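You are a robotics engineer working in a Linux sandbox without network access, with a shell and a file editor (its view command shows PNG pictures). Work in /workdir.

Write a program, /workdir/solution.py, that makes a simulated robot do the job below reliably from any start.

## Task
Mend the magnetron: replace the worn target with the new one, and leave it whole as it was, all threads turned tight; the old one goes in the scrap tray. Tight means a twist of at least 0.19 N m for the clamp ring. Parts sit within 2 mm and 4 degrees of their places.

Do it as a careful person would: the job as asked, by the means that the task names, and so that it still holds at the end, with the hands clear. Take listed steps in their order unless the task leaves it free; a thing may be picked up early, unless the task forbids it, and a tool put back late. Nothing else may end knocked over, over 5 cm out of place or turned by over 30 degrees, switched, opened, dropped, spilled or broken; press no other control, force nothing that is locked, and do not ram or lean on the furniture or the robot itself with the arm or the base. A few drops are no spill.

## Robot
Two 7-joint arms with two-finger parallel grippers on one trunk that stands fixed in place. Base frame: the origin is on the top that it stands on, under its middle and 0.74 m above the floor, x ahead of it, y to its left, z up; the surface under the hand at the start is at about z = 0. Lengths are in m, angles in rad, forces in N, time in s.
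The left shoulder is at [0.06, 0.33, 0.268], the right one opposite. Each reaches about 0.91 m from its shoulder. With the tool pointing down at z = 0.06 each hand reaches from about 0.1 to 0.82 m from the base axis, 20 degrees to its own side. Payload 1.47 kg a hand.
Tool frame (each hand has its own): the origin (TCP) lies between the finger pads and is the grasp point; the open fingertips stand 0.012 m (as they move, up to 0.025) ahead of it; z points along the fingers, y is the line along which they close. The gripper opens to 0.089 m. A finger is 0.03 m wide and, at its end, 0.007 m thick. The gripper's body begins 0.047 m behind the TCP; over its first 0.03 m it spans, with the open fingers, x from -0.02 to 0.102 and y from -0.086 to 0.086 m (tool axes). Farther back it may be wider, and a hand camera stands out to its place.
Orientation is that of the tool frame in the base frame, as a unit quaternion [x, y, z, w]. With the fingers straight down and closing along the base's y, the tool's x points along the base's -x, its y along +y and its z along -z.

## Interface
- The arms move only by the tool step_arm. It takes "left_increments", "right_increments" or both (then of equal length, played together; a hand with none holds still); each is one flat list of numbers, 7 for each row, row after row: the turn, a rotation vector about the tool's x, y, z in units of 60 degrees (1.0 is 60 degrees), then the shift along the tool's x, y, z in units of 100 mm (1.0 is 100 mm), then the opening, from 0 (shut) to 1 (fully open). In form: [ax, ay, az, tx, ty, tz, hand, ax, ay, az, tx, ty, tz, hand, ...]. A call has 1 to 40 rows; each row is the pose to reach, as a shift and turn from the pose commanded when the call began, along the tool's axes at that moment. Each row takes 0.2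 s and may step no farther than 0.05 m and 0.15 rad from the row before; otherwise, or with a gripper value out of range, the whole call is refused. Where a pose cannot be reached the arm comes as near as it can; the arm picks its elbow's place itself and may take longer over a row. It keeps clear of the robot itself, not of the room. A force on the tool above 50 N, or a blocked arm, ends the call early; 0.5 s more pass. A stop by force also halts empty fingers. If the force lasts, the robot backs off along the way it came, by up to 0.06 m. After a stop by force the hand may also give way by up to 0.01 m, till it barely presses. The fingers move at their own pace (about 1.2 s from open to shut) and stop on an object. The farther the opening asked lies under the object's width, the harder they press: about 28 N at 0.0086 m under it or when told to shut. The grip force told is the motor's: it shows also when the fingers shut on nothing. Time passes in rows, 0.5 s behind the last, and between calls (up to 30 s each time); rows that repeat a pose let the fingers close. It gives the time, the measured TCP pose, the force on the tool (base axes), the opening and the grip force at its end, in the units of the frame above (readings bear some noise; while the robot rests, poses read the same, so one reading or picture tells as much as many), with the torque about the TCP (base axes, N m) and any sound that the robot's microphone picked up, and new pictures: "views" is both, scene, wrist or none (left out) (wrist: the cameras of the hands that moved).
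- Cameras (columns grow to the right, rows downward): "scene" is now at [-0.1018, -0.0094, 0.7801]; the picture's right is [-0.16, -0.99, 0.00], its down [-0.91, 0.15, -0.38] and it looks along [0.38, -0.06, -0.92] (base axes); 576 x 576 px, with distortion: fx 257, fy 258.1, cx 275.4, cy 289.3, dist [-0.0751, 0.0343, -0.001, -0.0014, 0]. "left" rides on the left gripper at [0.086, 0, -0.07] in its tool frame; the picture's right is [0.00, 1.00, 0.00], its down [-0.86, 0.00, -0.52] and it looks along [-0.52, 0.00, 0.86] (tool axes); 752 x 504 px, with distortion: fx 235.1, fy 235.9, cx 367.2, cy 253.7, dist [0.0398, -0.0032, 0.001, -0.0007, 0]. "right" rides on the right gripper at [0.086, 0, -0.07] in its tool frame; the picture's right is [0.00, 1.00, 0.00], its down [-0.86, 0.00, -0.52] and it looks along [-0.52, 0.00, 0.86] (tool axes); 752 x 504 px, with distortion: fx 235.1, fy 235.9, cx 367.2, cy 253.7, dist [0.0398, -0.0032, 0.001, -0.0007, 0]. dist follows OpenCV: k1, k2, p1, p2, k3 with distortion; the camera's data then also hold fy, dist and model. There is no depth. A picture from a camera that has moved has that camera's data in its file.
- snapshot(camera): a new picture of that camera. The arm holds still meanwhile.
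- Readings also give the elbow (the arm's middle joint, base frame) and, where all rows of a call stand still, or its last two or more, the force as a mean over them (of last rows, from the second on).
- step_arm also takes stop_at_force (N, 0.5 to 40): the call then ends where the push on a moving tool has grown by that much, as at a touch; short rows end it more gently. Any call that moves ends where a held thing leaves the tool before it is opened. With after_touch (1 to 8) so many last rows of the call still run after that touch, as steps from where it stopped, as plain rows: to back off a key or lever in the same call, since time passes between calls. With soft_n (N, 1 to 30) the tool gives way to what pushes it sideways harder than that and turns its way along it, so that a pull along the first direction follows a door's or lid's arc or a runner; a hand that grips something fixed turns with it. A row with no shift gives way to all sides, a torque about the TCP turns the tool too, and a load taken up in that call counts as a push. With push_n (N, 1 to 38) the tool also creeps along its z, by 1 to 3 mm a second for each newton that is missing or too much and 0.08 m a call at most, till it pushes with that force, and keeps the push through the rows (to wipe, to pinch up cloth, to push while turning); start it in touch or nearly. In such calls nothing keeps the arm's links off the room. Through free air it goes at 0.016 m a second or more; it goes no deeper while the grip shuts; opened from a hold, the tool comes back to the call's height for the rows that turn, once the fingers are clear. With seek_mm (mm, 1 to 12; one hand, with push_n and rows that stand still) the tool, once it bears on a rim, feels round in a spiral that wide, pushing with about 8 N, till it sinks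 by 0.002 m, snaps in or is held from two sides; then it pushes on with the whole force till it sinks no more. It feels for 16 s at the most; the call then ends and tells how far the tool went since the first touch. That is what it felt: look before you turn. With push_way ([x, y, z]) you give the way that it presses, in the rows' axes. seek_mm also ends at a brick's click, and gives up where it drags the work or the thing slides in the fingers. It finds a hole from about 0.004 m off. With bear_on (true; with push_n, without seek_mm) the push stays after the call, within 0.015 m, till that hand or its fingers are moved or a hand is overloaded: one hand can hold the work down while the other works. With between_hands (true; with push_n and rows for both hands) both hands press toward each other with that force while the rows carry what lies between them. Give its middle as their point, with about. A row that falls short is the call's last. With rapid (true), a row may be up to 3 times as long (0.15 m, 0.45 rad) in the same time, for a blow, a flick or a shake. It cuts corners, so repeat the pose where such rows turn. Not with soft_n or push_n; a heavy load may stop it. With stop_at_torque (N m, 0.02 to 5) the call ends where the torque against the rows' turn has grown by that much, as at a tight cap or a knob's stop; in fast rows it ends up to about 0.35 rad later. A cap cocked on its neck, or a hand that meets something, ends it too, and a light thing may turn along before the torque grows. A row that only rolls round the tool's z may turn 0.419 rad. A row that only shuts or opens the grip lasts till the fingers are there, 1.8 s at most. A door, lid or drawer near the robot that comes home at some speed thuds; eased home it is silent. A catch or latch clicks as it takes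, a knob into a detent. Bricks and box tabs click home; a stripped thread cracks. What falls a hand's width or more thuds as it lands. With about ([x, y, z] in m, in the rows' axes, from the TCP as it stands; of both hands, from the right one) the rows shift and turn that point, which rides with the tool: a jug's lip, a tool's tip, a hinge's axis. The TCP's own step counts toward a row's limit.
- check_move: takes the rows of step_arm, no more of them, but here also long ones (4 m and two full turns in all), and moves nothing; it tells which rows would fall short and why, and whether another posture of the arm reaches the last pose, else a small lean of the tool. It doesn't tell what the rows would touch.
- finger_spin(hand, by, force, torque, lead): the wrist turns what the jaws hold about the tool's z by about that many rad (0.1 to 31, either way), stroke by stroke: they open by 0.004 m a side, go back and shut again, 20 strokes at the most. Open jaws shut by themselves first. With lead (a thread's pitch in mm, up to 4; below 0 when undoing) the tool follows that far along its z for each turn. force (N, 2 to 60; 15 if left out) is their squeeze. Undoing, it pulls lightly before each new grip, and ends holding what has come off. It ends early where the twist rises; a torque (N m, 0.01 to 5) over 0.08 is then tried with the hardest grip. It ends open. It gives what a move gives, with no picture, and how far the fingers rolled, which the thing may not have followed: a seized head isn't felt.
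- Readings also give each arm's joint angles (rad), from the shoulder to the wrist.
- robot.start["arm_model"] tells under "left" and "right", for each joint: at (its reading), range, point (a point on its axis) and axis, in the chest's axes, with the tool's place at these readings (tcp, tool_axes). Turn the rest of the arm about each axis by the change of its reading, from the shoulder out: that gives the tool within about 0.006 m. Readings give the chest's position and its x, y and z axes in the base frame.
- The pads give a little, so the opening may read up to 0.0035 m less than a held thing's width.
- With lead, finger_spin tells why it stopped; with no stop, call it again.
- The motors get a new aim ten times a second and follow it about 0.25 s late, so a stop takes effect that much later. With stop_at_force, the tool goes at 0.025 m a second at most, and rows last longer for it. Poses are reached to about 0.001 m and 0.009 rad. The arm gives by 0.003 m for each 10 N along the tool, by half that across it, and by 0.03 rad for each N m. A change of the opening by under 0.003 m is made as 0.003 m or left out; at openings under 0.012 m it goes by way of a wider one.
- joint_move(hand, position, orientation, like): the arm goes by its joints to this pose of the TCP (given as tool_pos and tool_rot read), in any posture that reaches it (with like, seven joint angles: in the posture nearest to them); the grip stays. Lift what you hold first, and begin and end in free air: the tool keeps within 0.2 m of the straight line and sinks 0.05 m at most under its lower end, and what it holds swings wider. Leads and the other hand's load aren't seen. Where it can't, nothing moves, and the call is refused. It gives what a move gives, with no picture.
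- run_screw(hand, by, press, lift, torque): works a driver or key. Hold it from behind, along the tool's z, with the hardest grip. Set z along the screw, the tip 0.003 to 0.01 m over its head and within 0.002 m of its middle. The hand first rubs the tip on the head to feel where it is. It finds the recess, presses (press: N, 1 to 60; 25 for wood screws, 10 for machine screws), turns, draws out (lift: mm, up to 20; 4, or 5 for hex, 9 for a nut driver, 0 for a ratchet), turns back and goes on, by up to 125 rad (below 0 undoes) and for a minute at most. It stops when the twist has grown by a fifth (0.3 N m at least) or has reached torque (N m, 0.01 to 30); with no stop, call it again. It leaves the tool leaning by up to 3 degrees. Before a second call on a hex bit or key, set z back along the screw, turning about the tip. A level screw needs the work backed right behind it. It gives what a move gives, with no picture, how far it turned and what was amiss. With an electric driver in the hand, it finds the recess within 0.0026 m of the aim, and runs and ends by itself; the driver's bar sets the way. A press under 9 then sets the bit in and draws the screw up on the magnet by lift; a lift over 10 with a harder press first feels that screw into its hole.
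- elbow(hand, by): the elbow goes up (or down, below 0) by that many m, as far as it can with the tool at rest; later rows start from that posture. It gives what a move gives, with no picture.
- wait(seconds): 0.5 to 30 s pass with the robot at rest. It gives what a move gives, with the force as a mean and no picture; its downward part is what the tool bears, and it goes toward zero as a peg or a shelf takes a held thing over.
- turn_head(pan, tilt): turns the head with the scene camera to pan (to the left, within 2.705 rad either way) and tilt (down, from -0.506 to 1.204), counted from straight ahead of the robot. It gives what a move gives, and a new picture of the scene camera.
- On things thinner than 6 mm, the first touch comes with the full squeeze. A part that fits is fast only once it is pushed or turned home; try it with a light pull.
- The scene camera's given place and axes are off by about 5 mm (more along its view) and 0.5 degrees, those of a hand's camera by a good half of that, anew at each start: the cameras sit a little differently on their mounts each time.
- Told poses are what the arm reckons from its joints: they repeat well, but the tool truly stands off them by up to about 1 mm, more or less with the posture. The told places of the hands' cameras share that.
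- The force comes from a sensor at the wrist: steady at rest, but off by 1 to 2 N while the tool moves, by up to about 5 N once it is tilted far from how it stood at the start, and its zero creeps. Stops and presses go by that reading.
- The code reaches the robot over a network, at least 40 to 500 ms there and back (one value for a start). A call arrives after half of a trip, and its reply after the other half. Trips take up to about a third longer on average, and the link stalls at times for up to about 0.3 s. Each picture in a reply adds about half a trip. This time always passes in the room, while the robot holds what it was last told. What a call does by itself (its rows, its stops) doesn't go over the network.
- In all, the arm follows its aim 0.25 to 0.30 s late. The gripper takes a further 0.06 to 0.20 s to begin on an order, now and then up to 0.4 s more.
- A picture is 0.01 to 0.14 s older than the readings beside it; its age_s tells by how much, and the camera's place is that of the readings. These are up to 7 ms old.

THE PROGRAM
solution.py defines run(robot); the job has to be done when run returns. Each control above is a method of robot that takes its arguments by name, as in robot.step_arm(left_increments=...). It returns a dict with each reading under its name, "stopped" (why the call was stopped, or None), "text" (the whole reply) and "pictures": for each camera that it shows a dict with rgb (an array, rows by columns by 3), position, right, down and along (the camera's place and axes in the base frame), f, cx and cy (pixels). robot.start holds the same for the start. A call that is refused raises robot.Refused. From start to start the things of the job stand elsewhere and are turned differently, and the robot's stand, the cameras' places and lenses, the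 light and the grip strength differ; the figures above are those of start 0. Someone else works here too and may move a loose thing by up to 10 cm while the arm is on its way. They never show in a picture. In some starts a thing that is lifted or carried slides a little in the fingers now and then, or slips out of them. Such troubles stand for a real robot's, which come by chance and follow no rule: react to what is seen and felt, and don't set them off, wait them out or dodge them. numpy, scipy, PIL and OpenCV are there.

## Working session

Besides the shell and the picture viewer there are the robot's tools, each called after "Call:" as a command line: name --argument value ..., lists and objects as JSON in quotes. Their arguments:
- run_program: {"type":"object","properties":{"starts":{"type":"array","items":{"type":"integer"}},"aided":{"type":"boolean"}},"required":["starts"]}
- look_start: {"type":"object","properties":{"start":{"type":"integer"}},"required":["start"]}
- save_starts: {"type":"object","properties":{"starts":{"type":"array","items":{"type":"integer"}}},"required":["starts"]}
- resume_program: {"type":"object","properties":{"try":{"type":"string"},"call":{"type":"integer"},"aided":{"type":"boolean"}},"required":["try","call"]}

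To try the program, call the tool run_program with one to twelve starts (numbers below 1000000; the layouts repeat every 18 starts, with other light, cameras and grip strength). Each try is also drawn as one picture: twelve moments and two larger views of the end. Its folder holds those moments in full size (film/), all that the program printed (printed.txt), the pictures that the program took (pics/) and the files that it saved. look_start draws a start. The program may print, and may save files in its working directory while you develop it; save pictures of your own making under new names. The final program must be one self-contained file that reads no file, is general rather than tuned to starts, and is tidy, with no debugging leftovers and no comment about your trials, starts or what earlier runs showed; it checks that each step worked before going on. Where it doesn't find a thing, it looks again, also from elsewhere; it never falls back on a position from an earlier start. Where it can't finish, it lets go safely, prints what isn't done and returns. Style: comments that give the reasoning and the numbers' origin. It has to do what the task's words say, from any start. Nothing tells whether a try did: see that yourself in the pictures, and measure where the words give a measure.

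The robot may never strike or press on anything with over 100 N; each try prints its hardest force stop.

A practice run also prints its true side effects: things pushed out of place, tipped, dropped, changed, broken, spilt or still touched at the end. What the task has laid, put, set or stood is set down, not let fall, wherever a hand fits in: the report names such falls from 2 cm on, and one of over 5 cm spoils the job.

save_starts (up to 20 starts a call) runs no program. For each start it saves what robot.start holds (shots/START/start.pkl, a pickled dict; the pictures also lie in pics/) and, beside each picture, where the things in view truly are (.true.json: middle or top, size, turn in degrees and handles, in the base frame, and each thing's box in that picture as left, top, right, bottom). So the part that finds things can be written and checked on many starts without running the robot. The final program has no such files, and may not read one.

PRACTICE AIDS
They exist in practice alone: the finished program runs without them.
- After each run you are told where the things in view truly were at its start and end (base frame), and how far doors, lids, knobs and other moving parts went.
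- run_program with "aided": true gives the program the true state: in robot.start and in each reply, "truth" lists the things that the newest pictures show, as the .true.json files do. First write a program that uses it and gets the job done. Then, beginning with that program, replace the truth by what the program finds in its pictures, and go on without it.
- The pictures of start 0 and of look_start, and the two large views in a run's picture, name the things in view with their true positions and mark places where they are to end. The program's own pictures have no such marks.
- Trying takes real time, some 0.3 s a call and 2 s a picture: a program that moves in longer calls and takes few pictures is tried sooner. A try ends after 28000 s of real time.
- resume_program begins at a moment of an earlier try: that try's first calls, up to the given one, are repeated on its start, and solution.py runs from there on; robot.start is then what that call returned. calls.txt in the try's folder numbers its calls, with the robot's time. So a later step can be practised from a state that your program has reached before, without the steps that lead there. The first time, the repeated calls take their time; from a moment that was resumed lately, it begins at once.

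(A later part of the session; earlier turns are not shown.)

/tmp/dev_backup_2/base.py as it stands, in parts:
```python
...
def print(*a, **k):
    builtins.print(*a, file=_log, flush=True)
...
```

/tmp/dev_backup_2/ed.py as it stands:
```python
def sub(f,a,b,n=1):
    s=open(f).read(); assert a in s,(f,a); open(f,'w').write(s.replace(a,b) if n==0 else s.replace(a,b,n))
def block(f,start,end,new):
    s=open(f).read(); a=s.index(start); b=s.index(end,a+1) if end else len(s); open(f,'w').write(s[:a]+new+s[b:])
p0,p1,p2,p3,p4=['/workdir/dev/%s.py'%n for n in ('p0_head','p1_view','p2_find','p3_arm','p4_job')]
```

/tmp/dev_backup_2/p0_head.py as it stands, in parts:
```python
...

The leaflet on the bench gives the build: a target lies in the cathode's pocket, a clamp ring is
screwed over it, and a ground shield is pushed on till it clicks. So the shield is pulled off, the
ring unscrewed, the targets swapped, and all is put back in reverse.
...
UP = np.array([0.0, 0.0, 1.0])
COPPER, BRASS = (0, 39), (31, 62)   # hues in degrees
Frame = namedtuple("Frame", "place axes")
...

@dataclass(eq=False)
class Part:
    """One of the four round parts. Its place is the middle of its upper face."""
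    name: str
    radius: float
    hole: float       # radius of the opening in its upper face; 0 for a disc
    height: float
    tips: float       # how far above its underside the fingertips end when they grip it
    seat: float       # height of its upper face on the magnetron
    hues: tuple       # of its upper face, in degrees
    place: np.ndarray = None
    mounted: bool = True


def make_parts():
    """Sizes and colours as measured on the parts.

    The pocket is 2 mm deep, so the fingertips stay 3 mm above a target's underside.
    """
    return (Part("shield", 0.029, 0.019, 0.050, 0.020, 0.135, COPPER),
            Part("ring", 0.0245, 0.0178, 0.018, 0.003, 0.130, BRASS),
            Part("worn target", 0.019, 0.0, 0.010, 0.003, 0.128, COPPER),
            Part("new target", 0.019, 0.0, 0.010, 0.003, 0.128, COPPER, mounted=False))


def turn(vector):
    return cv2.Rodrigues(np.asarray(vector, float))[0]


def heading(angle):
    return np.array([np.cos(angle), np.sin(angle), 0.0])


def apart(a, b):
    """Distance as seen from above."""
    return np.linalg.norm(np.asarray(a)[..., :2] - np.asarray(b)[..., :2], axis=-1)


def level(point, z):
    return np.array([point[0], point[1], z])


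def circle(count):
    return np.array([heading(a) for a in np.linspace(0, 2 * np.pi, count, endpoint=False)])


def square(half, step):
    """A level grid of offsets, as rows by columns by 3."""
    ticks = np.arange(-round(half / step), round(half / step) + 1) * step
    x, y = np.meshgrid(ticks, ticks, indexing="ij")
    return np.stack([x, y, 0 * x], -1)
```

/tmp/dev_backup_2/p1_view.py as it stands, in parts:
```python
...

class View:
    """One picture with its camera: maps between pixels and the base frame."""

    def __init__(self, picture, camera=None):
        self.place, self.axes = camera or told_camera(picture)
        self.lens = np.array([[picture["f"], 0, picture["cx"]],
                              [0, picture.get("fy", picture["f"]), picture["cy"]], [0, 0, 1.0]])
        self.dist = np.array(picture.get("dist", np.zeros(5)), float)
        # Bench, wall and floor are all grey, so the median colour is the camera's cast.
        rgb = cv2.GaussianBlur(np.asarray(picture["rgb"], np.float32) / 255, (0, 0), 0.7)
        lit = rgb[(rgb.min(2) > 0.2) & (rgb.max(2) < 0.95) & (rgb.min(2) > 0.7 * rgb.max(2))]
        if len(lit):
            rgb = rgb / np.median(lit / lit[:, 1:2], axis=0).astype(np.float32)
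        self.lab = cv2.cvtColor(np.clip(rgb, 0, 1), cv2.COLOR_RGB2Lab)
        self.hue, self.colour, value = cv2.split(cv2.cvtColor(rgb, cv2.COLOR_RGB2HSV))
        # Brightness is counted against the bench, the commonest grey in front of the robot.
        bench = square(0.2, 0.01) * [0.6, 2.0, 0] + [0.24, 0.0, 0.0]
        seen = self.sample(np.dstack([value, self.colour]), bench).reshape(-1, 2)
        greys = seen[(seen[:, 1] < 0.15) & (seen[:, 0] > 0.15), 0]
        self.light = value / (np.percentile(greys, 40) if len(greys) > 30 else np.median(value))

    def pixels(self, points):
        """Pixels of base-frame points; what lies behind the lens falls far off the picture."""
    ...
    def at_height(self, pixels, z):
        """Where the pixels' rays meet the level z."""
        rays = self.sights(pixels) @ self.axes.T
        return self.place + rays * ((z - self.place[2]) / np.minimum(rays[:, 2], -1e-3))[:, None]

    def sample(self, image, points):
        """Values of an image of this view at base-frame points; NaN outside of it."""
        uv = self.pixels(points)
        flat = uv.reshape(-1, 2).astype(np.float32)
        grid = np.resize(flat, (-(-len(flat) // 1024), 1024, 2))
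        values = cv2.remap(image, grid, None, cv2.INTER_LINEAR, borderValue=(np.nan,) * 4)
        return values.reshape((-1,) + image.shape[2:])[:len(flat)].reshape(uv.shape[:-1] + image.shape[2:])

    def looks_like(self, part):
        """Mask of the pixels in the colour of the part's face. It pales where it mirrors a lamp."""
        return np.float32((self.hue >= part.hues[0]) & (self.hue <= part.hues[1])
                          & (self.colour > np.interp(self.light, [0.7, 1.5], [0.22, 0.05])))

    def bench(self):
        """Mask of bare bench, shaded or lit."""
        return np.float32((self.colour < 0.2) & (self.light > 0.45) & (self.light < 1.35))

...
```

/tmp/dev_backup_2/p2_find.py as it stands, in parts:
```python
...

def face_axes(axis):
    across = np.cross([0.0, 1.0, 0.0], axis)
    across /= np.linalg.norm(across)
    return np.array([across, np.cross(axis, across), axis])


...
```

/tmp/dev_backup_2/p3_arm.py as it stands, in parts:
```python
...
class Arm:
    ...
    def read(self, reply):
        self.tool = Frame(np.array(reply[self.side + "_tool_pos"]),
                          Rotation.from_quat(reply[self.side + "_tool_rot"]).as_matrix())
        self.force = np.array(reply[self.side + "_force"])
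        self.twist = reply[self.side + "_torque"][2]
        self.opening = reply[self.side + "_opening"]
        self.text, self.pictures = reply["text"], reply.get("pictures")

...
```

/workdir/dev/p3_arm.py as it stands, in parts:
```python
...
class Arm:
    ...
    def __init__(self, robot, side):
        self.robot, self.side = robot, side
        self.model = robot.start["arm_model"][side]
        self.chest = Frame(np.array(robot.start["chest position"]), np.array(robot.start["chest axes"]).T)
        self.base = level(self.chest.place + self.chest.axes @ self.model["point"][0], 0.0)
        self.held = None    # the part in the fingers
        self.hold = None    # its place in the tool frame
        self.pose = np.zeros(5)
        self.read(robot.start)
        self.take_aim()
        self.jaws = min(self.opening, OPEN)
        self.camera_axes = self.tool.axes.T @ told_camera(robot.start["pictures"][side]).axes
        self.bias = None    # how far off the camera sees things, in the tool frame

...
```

View /tmp/a.png

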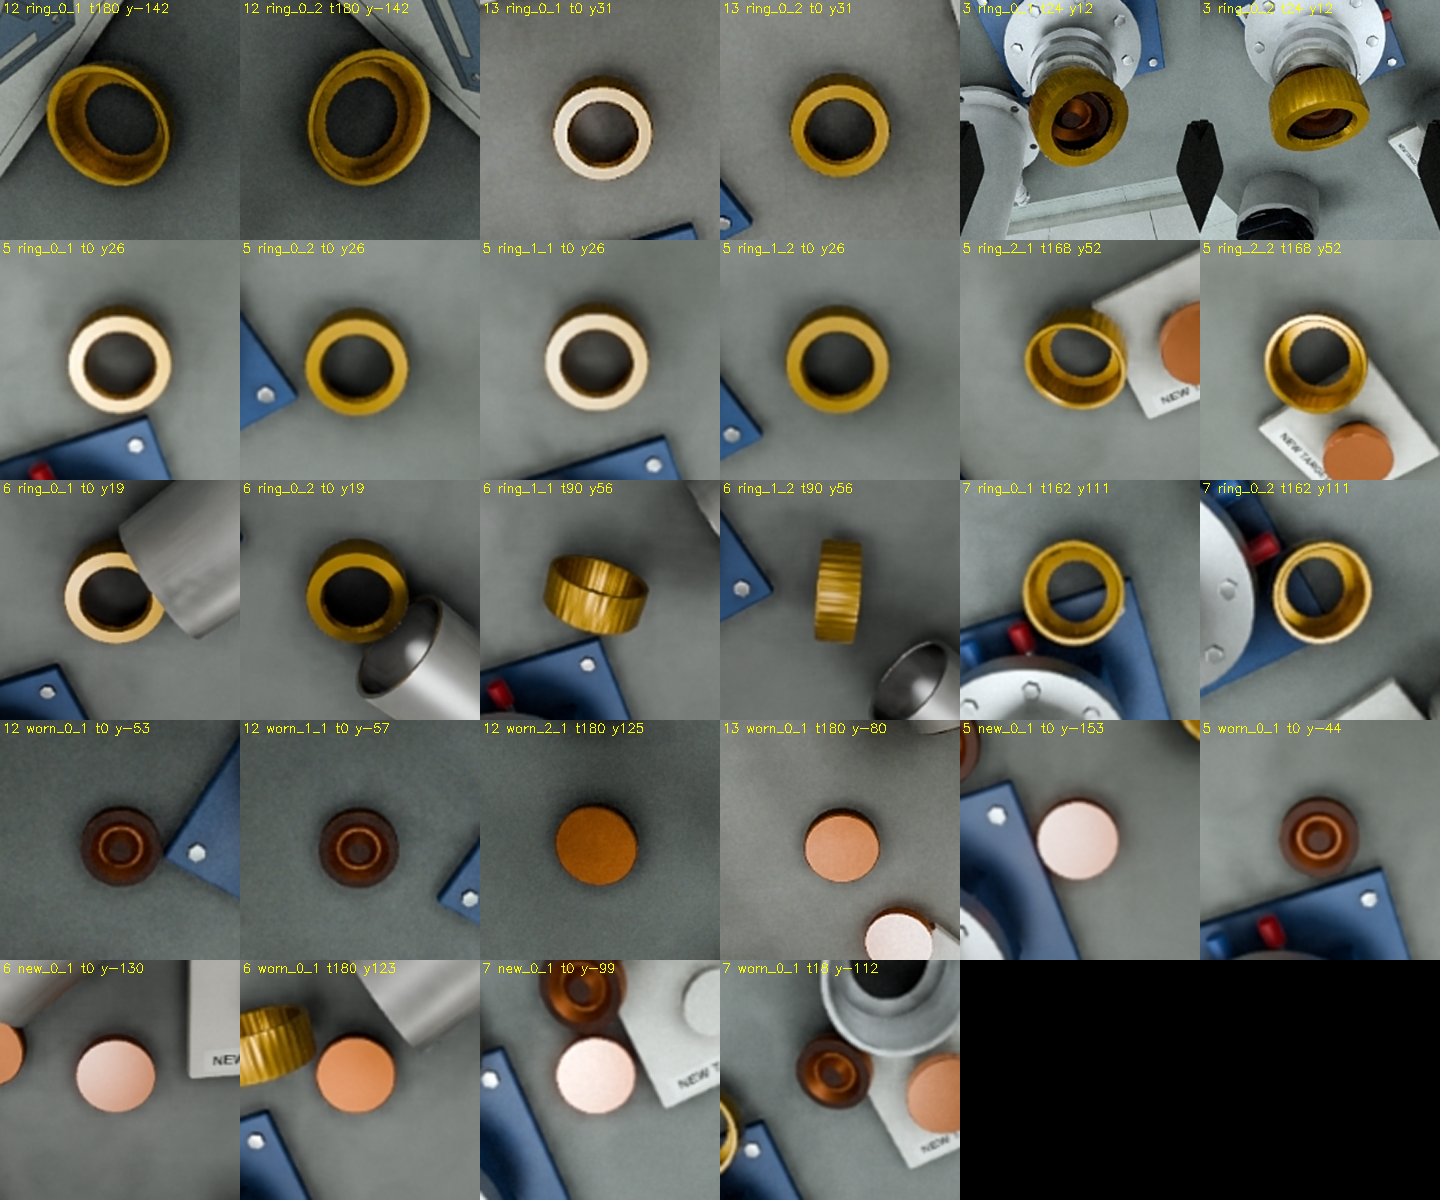

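```bash
cd /workdir && mkdir -p dev/v2 && cp dev/p0_head.py dev/p1_view.py dev/p2_find.py dev/v2/ && cat > /tmp/e1.py <<'EOF'
exec(open('/workdir/dev/ed.py').read())
q0,q1,q2=['/workdir/dev/v2/%s.py'%n for n in ('p0_head','p1_view','p2_find')]
block(q0,'@dataclass(eq=False)','def turn(','''@dataclass(eq=False)
class Part:
    """One of the four round parts."""
    name: str
    radius: float
    hole: float       # radius of the opening in its top; 0 for a disc
    bore: float       # radius of the opening in its underside
    height: float
    tips: float       # how far above its underside the fingertips end when they grip it
    seat: float       # height of its centre on the magnetron
    hues: tuple       # of its top, in degrees
    grey: bool = False          # all but its top is bare steel
    mounted: bool = True
    place: np.ndarray = None    # its centre
    axis: np.ndarray = None     # the way its top faces

    def stature(self, axis):
        """Height of its centre over the ground that it rests on with that axis."""
        return self.radius * np.hypot(*axis[:2]) + self.height / 2 * abs(axis[2])


def make_parts():
    """Sizes and colours as measured on the parts.

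    The pocket is 2 mm deep, so the fingertips stay 3 mm above a target's underside.
    """
    return (Part("shield", 0.029, 0.019, 0.0268, 0.050, 0.020, 0.110, COPPER, grey=True),
            Part("ring", 0.0245, 0.0178, 0.0222, 0.018, 0.003, 0.121, BRASS),
            Part("worn target", 0.019, 0.0, 0.0, 0.010, 0.003, 0.123, COPPER),
            Part("new target", 0.019, 0.0, 0.0, 0.010, 0.003, 0.123, COPPER, mounted=False))


def unit(vectors):
    return vectors / np.linalg.norm(vectors, axis=-1, keepdims=True)


''')
sub(q1,'''        # Brightness is counted''','''        # Edges as doubled angles, so that steps of either sign add up. Their length nears 1 where
        # they stand out of the picture's grain.
        dx, dy = (cv2.Sobel(self.lab, -1, *order, scale=1 / 8) for order in ((1, 0), (0, 1)))
        slopes = np.dstack([term.sum(2) for term in (dx * dx - dy * dy, 2 * dx * dy, dx * dx + dy * dy)])
        slopes = cv2.GaussianBlur(slopes, (0, 0), SIG)
        self.edges = slopes[..., :2] / (slopes[..., 2:] + EPS + 3 * np.median(slopes[..., 2]))
        # Brightness is counted''')
sub(q1,'class View:','SIG, EPS = 1.0, 2.0\n\n\nclass View:')
block(q2,'def face_axes',None,'''def spokes(axis, count):
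    """Directions all round an axis."""
    first = unit(np.cross([0.6, 0.64, 0.48], axis))
    return circle(count) @ [first, np.cross(axis, first), axis]


def outline(part, axis, eye, count, whole=True):
    """The part's visible edges as points and tangents; eye and points count from its centre."""
    ways = spokes(axis, count)
    tangents = np.cross(axis, ways)
    front = axis * np.sign(axis @ eye) * part.height / 2
    mouth, throat = (part.hole, part.bore) if axis @ eye > 0 else (part.bore, part.hole)
    side = ways @ eye > part.radius
    face = np.full(count, abs(axis @ eye) > part.height / 2 + 0.08 * np.linalg.norm(eye))
    far = -front + throat * ways
    crossing = far + (eye - far) * part.height / (abs(axis @ eye) + part.height / 2)
    through = np.linalg.norm(crossing - front, axis=1) < mouth - 0.002
    rims = [(front + part.radius * ways, side | face), (front + mouth * ways, face & (mouth > 0))]
    if whole:
        rims += [(-front + part.radius * ways, side), (far, through & face)]
    points = [rim[seen] for rim, seen in rims]
    along = [tangents[seen] for _, seen in rims]
    lines = int(count * part.height * np.linalg.norm(np.cross(axis, unit(eye))) / (2 * np.pi * part.radius))
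    if whole and lines and side.any():
        flat = eye - axis * (axis @ eye)
        k = part.radius / np.linalg.norm(flat)
        for sign in (-1, 1):
            way = k * unit(flat) + sign * np.sqrt(1 - k * k) * np.cross(axis, unit(flat))
            points.append(np.outer((np.arange(lines) + 0.5) / lines * 2 - 1, front) + part.radius * way)
            along.append(np.tile(axis, (lines, 1)))
    return np.vstack(points), np.vstack(along)


def colour_share(view, part, axis, places):
    """How much of the part's visible face and side has the right colour, at each of the places."""
    eye = view.place - places.mean(0)
    ways = spokes(axis, 16)
    top = axis @ eye > 0
    mouth = (part.hole if top else part.bore) or 0.3 * part.radius
    face = axis * np.sign(axis @ eye) * part.height / 2 + ways * (mouth + part.radius) / 2
    side = ways * part.radius
    face_area = np.pi * (part.radius ** 2 - mouth ** 2) * abs(axis @ unit(eye)) / 16
    side_areas = np.maximum(ways @ unit(eye), 0) * part.height * 2 * np.pi * part.radius / 16
    tint, steel = view.looks_like(part), view.steel()
    shares = [view.sample(tint if top or not part.grey else steel, places[:, None] + face),
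              view.sample(steel if part.grey else tint, places[:, None] + side)]
    areas = np.r_[np.full(16, face_area * 2), side_areas]
    return np.nan_to_num(np.hstack(shares)) @ areas / areas.sum()


def scores(view, part, axis, places):
    """How well the part's outline lies on edges of the picture, at each of some near places."""
    middle = places.mean(0)
    points, along = outline(part, axis, view.place - middle, 32)
    u, v = unit(view.pixels(middle + points + 1e-4 * along) - view.pixels(middle + points) + 1e-9).T
    edges = np.nan_to_num(view.sample(view.edges, places[:, None] + points))
    return (edges * np.c_[v * v - u * u, -2 * u * v]).sum(2).mean(1) * colour_share(view, part, axis, places)


def stances(part):
    """The ways in which a part's axis can point when it rests on level ground."""
    return [UP, -UP, *circle(24)] if part.hole else [UP, *circle(24)[:12]]


Fit = namedtuple("Fit", "score place axis")


def match(view, part, near, reach, axes, floor):
    """Slides the part over the picture, resting on that floor with each of the axes."""
    found = []
    for axis in axes:
        middle = view.at_height(view.pixels(near), floor + part.stature(axis))[0]
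        places = middle + square(reach, 1.5 * view.grain(middle)).reshape(-1, 3)
        score = scores(view, part, axis, places)
        found.append(Fit(float(score.max()), places[np.argmax(score)], axis))
    return sorted(found, key=lambda fit: -fit.score)


def refine(view, part, place, axis, whole=True):
    """Fits the part to the strongest edges near its outline. Its size gives the distance."""
    start = place
    for window in (4.0, 4.0, 3.0, 2.5, 2.0):
        points, along = outline(part, axis, view.place - place, 72, whole)
        across = unit(np.cross(along, view.place - place - points))
        grain = view.grain(place)
        offsets = np.arange(-window, window + 0.01, 0.25)
        profile = view.sample(view.lab, place + points[:, None] + across[:, None] * offsets[:, None] * grain)
        edge = np.linalg.norm(np.nan_to_num(profile[:, 4:] - profile[:, :-4]), axis=-1)
        k = np.clip(np.argmax(edge, axis=1), 1, edge.shape[1] - 2)
        before, peak, after = (edge[np.arange(len(k)), k + n] for n in (-1, 0, 1))
        good = (peak > 1.5) & (peak >= before) & (peak >= after)
        shifts = offsets[k + 2] + 0.125 * (before - after) / np.minimum(before - 2 * peak + after, -1e-6)
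        moves = np.c_[across, np.cross(points, across)] / grain

        def residuals(x):
            return np.r_[(moves @ x - shifts)[good] / 0.4, (place + x[:3] - start) / 0.02, x[3:] / 0.1]

        x = least_squares(residuals, np.zeros(6), loss="cauchy", x_scale=0.01).x
        place, axis = place + x[:3], turn(x[3:]) @ axis
    share = np.mean(good & (np.abs(moves @ x - shifts) < 0.8))
    return Fit(share * colour_share(view, part, axis, place[None])[0], place, axis)
''')
sub(q1,'''    def bench(self):''','''    def steel(self):
        return np.float32(self.colour < 0.3)

    def bench(self):''')
EOF
python3 /tmp/e1.py && cat > dev/v2/t1.py <<'EOF'
import sys, glob, pickle, time, numpy as np, cv2
exec(''.join(open('/workdir/dev/v2/%s.py'%n).read() for n in ('p0_head','p1_view','p2_find')))
np.set_printoptions(precision=2, suppress=True, linewidth=250)
names={'shield': 'ground shield', 'ring': 'clamp ring'}
parts={p.name:p for p in make_parts()}
CAMERA = np.array([0.086, 0.0, -0.07])
def load(f):
    d=pickle.load(open(f,'rb')); p,A=d['tool']
    v=View(d['picture'],Frame(p+A@(CAMERA-(d['bias'] if d.get('bias') is not None else 0)),A@d['camera_axes']))
    return d,v,d['truth'][names.get(d['part'],d['part'])],parts[d['part']]
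def tile(d,v,c,part,fit,text):
    u=v.pixels(c); h=int(0.05/v.grain(c)); s=200/(2*h)
    img=cv2.copyMakeBorder(np.asarray(d['picture']['rgb']),400,400,400,400,cv2.BORDER_CONSTANT)
    x,y=int(u[0]),int(u[1])
    im=cv2.resize(img[y+400-h:y+400+h,x+400-h:x+400+h],(200,200),interpolation=cv2.INTER_CUBIC)
    for q in v.pixels(fit.place+outline(part,fit.axis,v.place-fit.place,48)[0]):
        cv2.circle(im,tuple(((q+0.5-[x-h,y-h])*s).astype(int).tolist()),1,(0,255,255),-1)
    cv2.putText(im,text,(2,12),0,0.4,(255,255,0),1)
    return im
def sheet(tiles,name,n=8):
    while len(tiles)%n: tiles.append(tiles[0]*0)
    cv2.imwrite(name,np.vstack([np.hstack(tiles[i:i+n]) for i in range(0,len(tiles),n)])[...,::-1])
if __name__=='__main__':
    tiles=[]
    for f in sys.argv[1:]:
        d,v,t,part=load(f); c=np.array(t['centre']); u=v.pixels(c)
        if not (0<u[0]<752 and 0<u[1]<504): continue
        t0=time.time()
        fits=match(v,part,c+[0.005,-0.005,0],0.02,stances(part),0.0 if c[2]<0.08 else 0.115)
        ref=sorted([refine(v,part,m.place,m.axis) for m in fits[:4]],key=lambda f:-f.score)
        b=ref[0]; tilt=lambda f:int(np.degrees(np.arccos(f.axis[2])))
        print(f[14:],'true',t['tilt'],'| match',[(round(m.score,2),tilt(m)) for m in fits[:3]],'| fit',[(round(float(m.score),2),tilt(m)) for m in ref],'err',((b.place-c)*1000).round(),'%.1fs'%(time.time()-t0))
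        tiles.append(tile(d,v,c,part,b,f[14:].replace('drop_','')[:-4]))
    sheet(tiles,'/tmp/a.png')
EOF
python3 dev/v2/t1.py $(ls runs/018_start{3,5,6,7,12,13}/drop_{shield,ring}_*.pkl runs/018_start11/drop_shield*)
```

```text
11/drop_shield_0_0.pkl true 177 | match [(0.94, 180), (0.5, 90), (0.49, 90)] | fit [(0.49, 177), (0.45, 93), (0.31, 114), (0.22, 71)] err [ 5. -3.  2.] 0.3s
11/drop_shield_0_1.pkl true 177 | match [(0.85, 180), (0.52, 90), (0.48, 90)] | fit [(0.64, 179), (0.22, 93), (0.19, 98), (0.19, 107)] err [ 4. -4. -3.] 0.5s
11/drop_shield_0_2.pkl true 177 | match [(0.87, 180), (0.45, 90), (0.42, 90)] | fit [(0.72, 179), (0.34, 88), (0.32, 92), (0.28, 91)] err [ 4. -3. -2.] 0.5s
12/drop_ring_0_0.pkl true 180 | match [(0.87, 180), (0.71, 0), (0.53, 90)] | fit [(0.55, 103), (0.55, 176), (0.54, 103), (0.51, 38)] err [ -0. -23. -41.] 0.2s
12/drop_ring_0_1.pkl true 180 | match [(0.85, 180), (0.62, 0), (0.28, 90)] | fit [(0.69, 177), (0.62, 1), (0.32, 74), (0.16, 86)] err [ 0. -1. -2.] 0.5s
12/drop_ring_0_2.pkl true 180 | match [(0.86, 180), (0.83, 0), (0.16, 90)] | fit [(0.73, 171), (0.73, 3), (0.19, 87), (0.16, 86)] err [ 1. -1. -3.] 0.5s
12/drop_shield_0_0.pkl true 90 | match [(0.55, 90), (0.36, 180), (0.33, 90)] | fit [(0.84, 90), (0.83, 90), (0.53, 167), (0.25, 11)] err [-1. -9. -8.] 0.2s
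12/drop_shield_0_1.pkl true 90 | match [(0.61, 90), (0.6, 90), (0.42, 90)] | fit [(0.75, 90), (0.73, 89), (0.46, 94), (0.26, 179)] err [-0.  1. -5.] 0.4s
12/drop_shield_0_2.pkl true 90 | match [(0.58, 90), (0.38, 90), (0.34, 90)] | fit [(0.63, 88), (0.44, 87), (0.34, 95), (0.25, 84)] err [-3. -2. -9.] 0.4s
13/drop_ring_0_0.pkl true 0 | match [(0.91, 0), (0.78, 180), (0.51, 90)] | fit [(0.74, 175), (0.62, 112), (0.56, 32), (0.53, 132)] err [-12.  31. -55.] 0.2s
13/drop_ring_0_1.pkl true 0 | match [(0.62, 180), (0.55, 0), (0.18, 90)] | fit [(0.29, 27), (0.26, 160), (0.14, 74), (0.13, 95)] err [ -5.   2. -27.] 0.3s
13/drop_ring_0_2.pkl true 0 | match [(0.95, 0), (0.89, 180), (0.36, 90)] | fit [(0.86, 0), (0.48, 165), (0.32, 96), (0.31, 81)] err [-0. -1. -6.] 0.3s
13/drop_shield_0_0.pkl true 90 | match [(0.55, 90), (0.51, 90), (0.48, 90)] | fit [(0.68, 84), (0.67, 95), (0.58, 88), (0.54, 91)] err [-2. -6. -8.] 0.3s
13/drop_shield_0_1.pkl true 90 | match [(0.43, 90), (0.42, 90), (0.38, 90)] | fit [(0.76, 88), (0.76, 88), (0.65, 91), (0.65, 91)] err [-1. -0. -5.] 0.4s
13/drop_shield_0_2.pkl true 90 | match [(0.44, 90), (0.43, 90), (0.42, 90)] | fit [(0.88, 89), (0.88, 89), (0.8, 90), (0.8, 90)] err [ 0. -1. -3.] 0.4s
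3/drop_ring_0_0.pkl true 24 | match [(0.57, 180), (0.55, 90), (0.54, 0)] | fit [(0.69, 20), (0.62, 159), (0.54, 91), (0.23, 125)] err [ -5.  11. -10.] 0.2s
3/drop_ring_0_1.pkl true 24 | match [(0.53, 0), (0.51, 180), (0.28, 90)] | fit [(0.32, 8), (0.31, 174), (0.29, 90), (0.25, 90)] err [ 4. -1. -4.] 0.7s
3/drop_ring_0_2.pkl true 24 | match [(0.4, 0), (0.35, 180), (0.25, 90)] | fit [(0.37, 8), (0.3, 86), (0.3, 173), (0.15, 90)] err [-0.  1. -2.] 0.7s
3/drop_shield_0_0.pkl true 10 | match [(0.62, 0), (0.48, 180), (0.36, 90)] | fit [(0.84, 9), (0.51, 172), (0.36, 88), (0.3, 92)] err [-1.  4. -7.] 0.3s
3/drop_shield_0_1.pkl true 10 | match [(0.69, 0), (0.34, 180), (0.27, 90)] | fit [(0.75, 10), (0.28, 172), (0.21, 99), (0.17, 95)] err [-0.  0. -2.] 0.5s
3/drop_shield_0_2.pkl true 10 | match [(0.66, 0), (0.3, 90), (0.29, 180)] | fit [(0.83, 9), (0.26, 83), (0.22, 174), (0.16, 94)] err [-1. -0. -2.] 0.4s
5/drop_ring_0_0.pkl true 0 | match [(0.92, 0), (0.82, 180), (0.59, 90)] | fit [(0.64, 109), (0.62, 105), (0.58, 130), (0.54, 33)] err [-37.  72. -97.] 0.3s
5/drop_ring_0_1.pkl true 0 | match [(0.51, 180), (0.49, 0), (0.19, 90)] | fit [(0.21, 161), (0.2, 8), (0.17, 95), (0.15, 96)] err [-3.  1. -3.] 0.4s
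5/drop_ring_0_2.pkl true 0 | match [(0.97, 0), (0.91, 180), (0.36, 90)] | fit [(0.89, 1), (0.55, 155), (0.34, 96), (0.28, 95)] err [-2. -1. -6.] 0.4s
5/drop_ring_1_0.pkl true 0 | match [(0.9, 0), (0.8, 180), (0.57, 90)] | fit [(0.72, 9), (0.66, 158), (0.51, 130), (0.5, 130)] err [-10.  25. -29.] 0.3s
5/drop_ring_1_1.pkl true 0 | match [(0.48, 180), (0.44, 0), (0.15, 90)] | fit [(0.2, 8), (0.12, 95), (0.11, 93), (0.07, 160)] err [  1.  -3. -13.] 0.4s
5/drop_ring_1_2.pkl true 0 | match [(0.97, 0), (0.91, 180), (0.39, 90)] | fit [(0.86, 1), (0.52, 155), (0.3, 96), (0.29, 81)] err [-1. -0. -6.] 0.4s
5/drop_ring_2_0.pkl true 168 | match [(0.82, 180), (0.76, 0), (0.68, 90)] | fit [(0.73, 164), (0.57, 2), (0.56, 90), (0.56, 90)] err [ -9.  10. -23.] 0.3s
5/drop_ring_2_1.pkl true 168 | match [(0.86, 180), (0.71, 0), (0.6, 90)] | fit [(0.57, 172), (0.55, 11), (0.43, 91), (0.39, 88)] err [3. 1. 3.] 0.5s
5/drop_ring_2_2.pkl true 168 | match [(0.72, 180), (0.66, 0), (0.44, 90)] | fit [(0.43, 165), (0.42, 104), (0.41, 12), (0.35, 98)] err [-1.  1. -3.] 0.5s
5/drop_shield_0_0.pkl true 180 | match [(0.87, 180), (0.49, 90), (0.48, 90)] | fit [(0.6, 178), (0.33, 112), (0.3, 110), (0.3, 102)] err [1. 1. 5.] 0.3s
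5/drop_shield_0_1.pkl true 180 | match [(0.9, 180), (0.52, 90), (0.51, 90)] | fit [(0.64, 177), (0.21, 99), (0.19, 100), (0.17, 100)] err [ 1.  2. -1.] 0.4s
5/drop_shield_0_2.pkl true 180 | match [(0.85, 180), (0.42, 90), (0.42, 90)] | fit [(0.72, 179), (0.36, 92), (0.31, 97), (0.26, 93)] err [-0.  2. -1.] 0.5s
6/drop_ring_0_0.pkl true 0 | match [(0.24, 90), (0.2, 90), (0.19, 0)] | fit [(0.37, 37), (0.24, 125), (0.22, 101), (0.11, 107)] err [-14.  30. -47.] 0.3s
6/drop_ring_0_1.pkl true 0 | match [(0.5, 0), (0.36, 180), (0.24, 90)] | fit [(0.45, 0), (0.21, 83), (0.19, 162), (0.16, 94)] err [ 1. -0. -4.] 0.5s
6/drop_ring_0_2.pkl true 0 | match [(0.88, 0), (0.76, 180), (0.33, 90)] | fit [(0.8, 1), (0.46, 178), (0.22, 88), (0.2, 96)] err [ 1.  0. -3.] 0.5s
6/drop_ring_1_0.pkl true 90 | match [(0.75, 90), (0.64, 90), (0.6, 90)] | fit [(0.78, 90), (0.77, 90), (0.48, 89), (0.48, 89)] err [  1.   8. -10.] 0.2s
6/drop_ring_1_1.pkl true 90 | match [(0.62, 90), (0.53, 90), (0.39, 90)] | fit [(0.75, 90), (0.74, 90), (0.59, 89), (0.59, 89)] err [ 1. -0. -4.] 0.3s
6/drop_ring_1_2.pkl true 90 | match [(0.68, 90), (0.68, 90), (0.44, 90)] | fit [(0.95, 90), (0.95, 89), (0.94, 90), (0.94, 89)] err [ 1.  2. -2.] 0.3s
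6/drop_shield_0_0.pkl true 90 | match [(0.69, 90), (0.64, 90), (0.45, 90)] | fit [(0.67, 90), (0.67, 90), (0.66, 89), (0.55, 81)] err [ 1.  3. -5.] 0.2s
6/drop_shield_0_1.pkl true 90 | match [(0.61, 90), (0.59, 90), (0.36, 90)] | fit [(0.72, 88), (0.61, 90), (0.32, 90), (0.29, 91)] err [ 0.  1. -2.] 0.5s
6/drop_shield_0_2.pkl true 90 | match [(0.51, 90), (0.33, 180), (0.32, 90)] | fit [(0.67, 88), (0.4, 89), (0.36, 90), (0.23, 178)] err [-1. -1. -5.] 0.5s
7/drop_ring_0_0.pkl true 162 | match [(0.71, 180), (0.6, 0), (0.57, 90)] | fit [(0.66, 22), (0.58, 91), (0.56, 89), (0.53, 157)] err [ 2.  2. -1.] 0.3s
7/drop_ring_0_1.pkl true 162 | match [(0.89, 180), (0.88, 0), (0.34, 90)] | fit [(0.65, 16), (0.54, 163), (0.39, 85), (0.37, 92)] err [ 4. -2.  3.] 0.3s
7/drop_ring_0_2.pkl true 162 | match [(0.86, 180), (0.75, 0), (0.28, 90)] | fit [(0.63, 159), (0.6, 15), (0.38, 101), (0.36, 97)] err [ 3.  1. -1.] 0.4s
7/drop_shield_0_0.pkl true 180 | match [(0.79, 180), (0.49, 90), (0.44, 90)] | fit [(0.57, 178), (0.56, 99), (0.5, 93), (0.43, 94)] err [ -0.   3. -12.] 0.2s
7/drop_shield_0_1.pkl true 180 | match [(0.81, 180), (0.42, 90), (0.41, 90)] | fit [(0.64, 179), (0.37, 94), (0.35, 85), (0.23, 95)] err [ 1. -0. -3.] 0.4s
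7/drop_shield_0_2.pkl true 180 | match [(0.82, 180), (0.44, 90), (0.4, 90)] | fit [(0.71, 179), (0.35, 91), (0.34, 91), (0.33, 87)] err [ 2.  0. -3.] 0.4s
```

```bash
cd /workdir && cat > dev/v2/t2.py <<'EOF'
exec(open('/workdir/dev/v2/t1.py').read().split("if __name__")[0])
import collections
res=collections.defaultdict(list); cols=collections.defaultdict(list)
for f in sorted(glob.glob('runs/01[678]*/d*_*.pkl')):
    d=pickle.load(open(f,'rb'))
    if 'drop_' in f:
        if 'start9' in f or ('start11' in f and 'shield' not in f) or f.endswith('_0.pkl'): continue
        t=d['truth'][names.get(d['part'],d['part'])]
    else: t=d['truth']
    if 'camera_axes' not in d or 2<t['tilt']<178: continue
    part=parts[d['part']]; p,A=d['tool']; v=View(d['picture'],Frame(p+A@CAMERA,A@d['camera_axes']))
    c=np.array(t['centre']); u=v.pixels(c)
    if not (100<u[0]<650 and 30<u[1]<450): continue
    axis=UP if t['tilt']<90 else -UP
    m=match(v,part,c,0.008,[axis],c[2]-part.height/2)[0]
    if m.score<0.3: continue
    top=m.place+UP*part.height/2; out=[]
    for r in (part.radius, part.hole if t['tilt']<90 else part.bore):
        if not r: continue
        x=np.r_[top[:2],r]
        for w in (3,2,1.2):
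            ways=circle(72); g=v.grain(top)
            if not part.hole: ways=ways[ways@(v.place-top)<0.02]
            offs=np.arange(-w-0.5,w+0.51,0.125)
            pr=v.sample(v.lab,level(x,top[2])+ways[:,None]*(x[2]+offs*g)[:,None])
            e=np.linalg.norm(np.nan_to_num(pr[:,8:]-pr[:,:-8]),axis=-1); k=e.argmax(1); ok=(k>0)&(k<e.shape[1]-1)&(e.max(1)>2)
            s=offs[k+4]*g; J=np.c_[ways[:,:2],np.ones(len(ways))]
            if ok.sum()<10: break
            x=x+least_squares(lambda y:(J@y-s)[ok]/(0.3*g),np.zeros(3),loss='cauchy',x_scale=0.001).x
        out.append(x[2]*1000)
    res[(part.name,t['tilt']>90,f.split('/')[1])].append(out)
    pts=top+circle(24)*((part.hole or 0.005)+part.radius)/2
    if t['tilt']<90:
        h,cc,l=[v.sample(im,pts) for im in (v.hue,v.colour,v.light)]
        cols[part.name].append((np.nanmedian(h),np.nanmedian(cc),np.nanmedian(l),np.nanmean(v.sample(v.looks_like(part),pts)),f[5:]))
by=collections.defaultdict(list)
for k,v in sorted(res.items()): by[k[:2]].append(np.median(v,0))
for k,v in by.items(): print(k,len(v),'mean',np.mean(v,0),'sd',np.std(v,0),'all',np.array(v)[:,0])
for n,v in cols.items():
    print(n,len(v),'hue range',np.percentile([a[0] for a in v],[0,10,50,90,100]))
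    for a in sorted(v,key=lambda a:a[3])[:7]: print('    hue %.0f colour %.2f light %.2f share %.2f %s'%a)
EOF
python3 dev/v2/t2.py
```

```text
('new target', False) 8 mean [18.76] sd [0.41] all [18.52 18.62 19.24 19.44 18.95 18.84 18.17 18.32]
('ring', False) 11 mean [23.86 17.13] sd [0.75 0.81] all [23.73 23.43 23.52 24.69 25.32 22.92 24.5  24.06 23.73 23.95 22.58]
('ring', True) 1 mean [25.01 23.43] sd [0. 0.] all [25.01]
('shield', False) 11 mean [28.22 18.48] sd [0.9  0.66] all [27.14 28.2  28.37 29.38 29.87 27.55 27.28 29.17 28.6  27.19 27.69]
('shield', True) 2 mean [28.63 26.45] sd [0.8 0.2] all [29.43 27.83]
('worn target', False) 4 mean [18.88] sd [0.41] all [18.43 18.51 19.36 19.23]
('worn target', True) 3 mean [18.44] sd [0.52] all [19.07 17.8  18.44]
shield 44 hue range [17.22 22.09 23.06 23.63 24.37]
    hue 22 colour 0.44 light 1.04 share 0.71 018_start7/dump_058.pkl
    hue 23 colour 0.47 light 1.29 share 0.78 017_start1/dump_058.pkl
    hue 22 colour 0.43 light 1.22 share 0.96 018_start3/dump_058.pkl
    hue 23 colour 0.48 light 1.14 share 0.99 018_start13/dump_058.pkl
    hue 23 colour 0.56 light 1.18 share 1.00 017_start1/dump_032.pkl
    hue 23 colour 0.59 light 1.04 share 1.00 017_start1/dump_034.pkl
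    hue 23 colour 0.57 light 1.11 share 1.00 017_start1/dump_069.pkl
ring 41 hue range [32.42 35.83 40.91 41.86 42.6 ]
    hue 33 colour 0.34 light 1.98 share 0.63 018_start6/drop_ring_0_1.pkl
    hue 33 colour 0.42 light 0.62 share 0.64 018_start5/drop_ring_1_1.pkl
    hue 32 colour 0.38 light 1.03 share 0.76 018_start13/drop_ring_0_1.pkl
    hue 41 colour 0.93 light 1.30 share 0.77 017_start1/dump_074.pkl
    hue 33 colour 0.45 light 0.67 share 0.78 018_start5/drop_ring_0_1.pkl
    hue 36 colour 0.53 light 1.91 share 0.79 018_start6/dump_149.pkl
    hue 36 colour 0.51 light 1.82 share 0.83 018_start5/dump_174.pkl
worn target 12 hue range [16.44 18.08 19.88 21.83 22.51]
    hue 23 colour 0.96 light 0.73 share 1.00 017_start2/dump_156.pkl
    hue 21 colour 0.99 light 0.50 share 1.00 017_start4/dump_165.pkl
    hue 20 colour 0.96 light 0.75 share 1.00 018_start12/drop_worn_0_1.pkl
    hue 19 colour 0.97 light 0.68 share 1.00 018_start12/drop_worn_0_2.pkl
    hue 18 colour 0.96 light 0.67 share 1.00 018_start12/drop_worn_1_1.pkl
    hue 20 colour 0.95 light 0.73 share 1.00 018_start12/drop_worn_1_2.pkl
    hue 16 colour 0.98 light 0.52 share 1.00 018_start12/dump_182.pkl
new target 33 hue range [  7.22  19.86  22.28  24.82 348.81]
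    hue 349 colour 0.12 light 1.96 share 0.44 018_start5/drop_new_0_1.pkl
    hue 7 colour 0.13 light 1.94 share 0.86 018_start7/drop_new_0_1.pkl
    hue 20 colour 0.55 light 1.69 share 1.00 017_start2/dump_297.pkl
    hue 21 colour 0.61 light 1.63 share 1.00 017_start2/dump_299.pkl
    hue 20 colour 0.49 light 1.82 share 1.00 017_start2/dump_311.pkl
    hue 22 colour 0.63 light 1.42 share 1.00 017_start2/dump_316.pkl
    hue 20 colour 0.52 light 1.56 share 1.00 017_start2/dump_318.pkl
```

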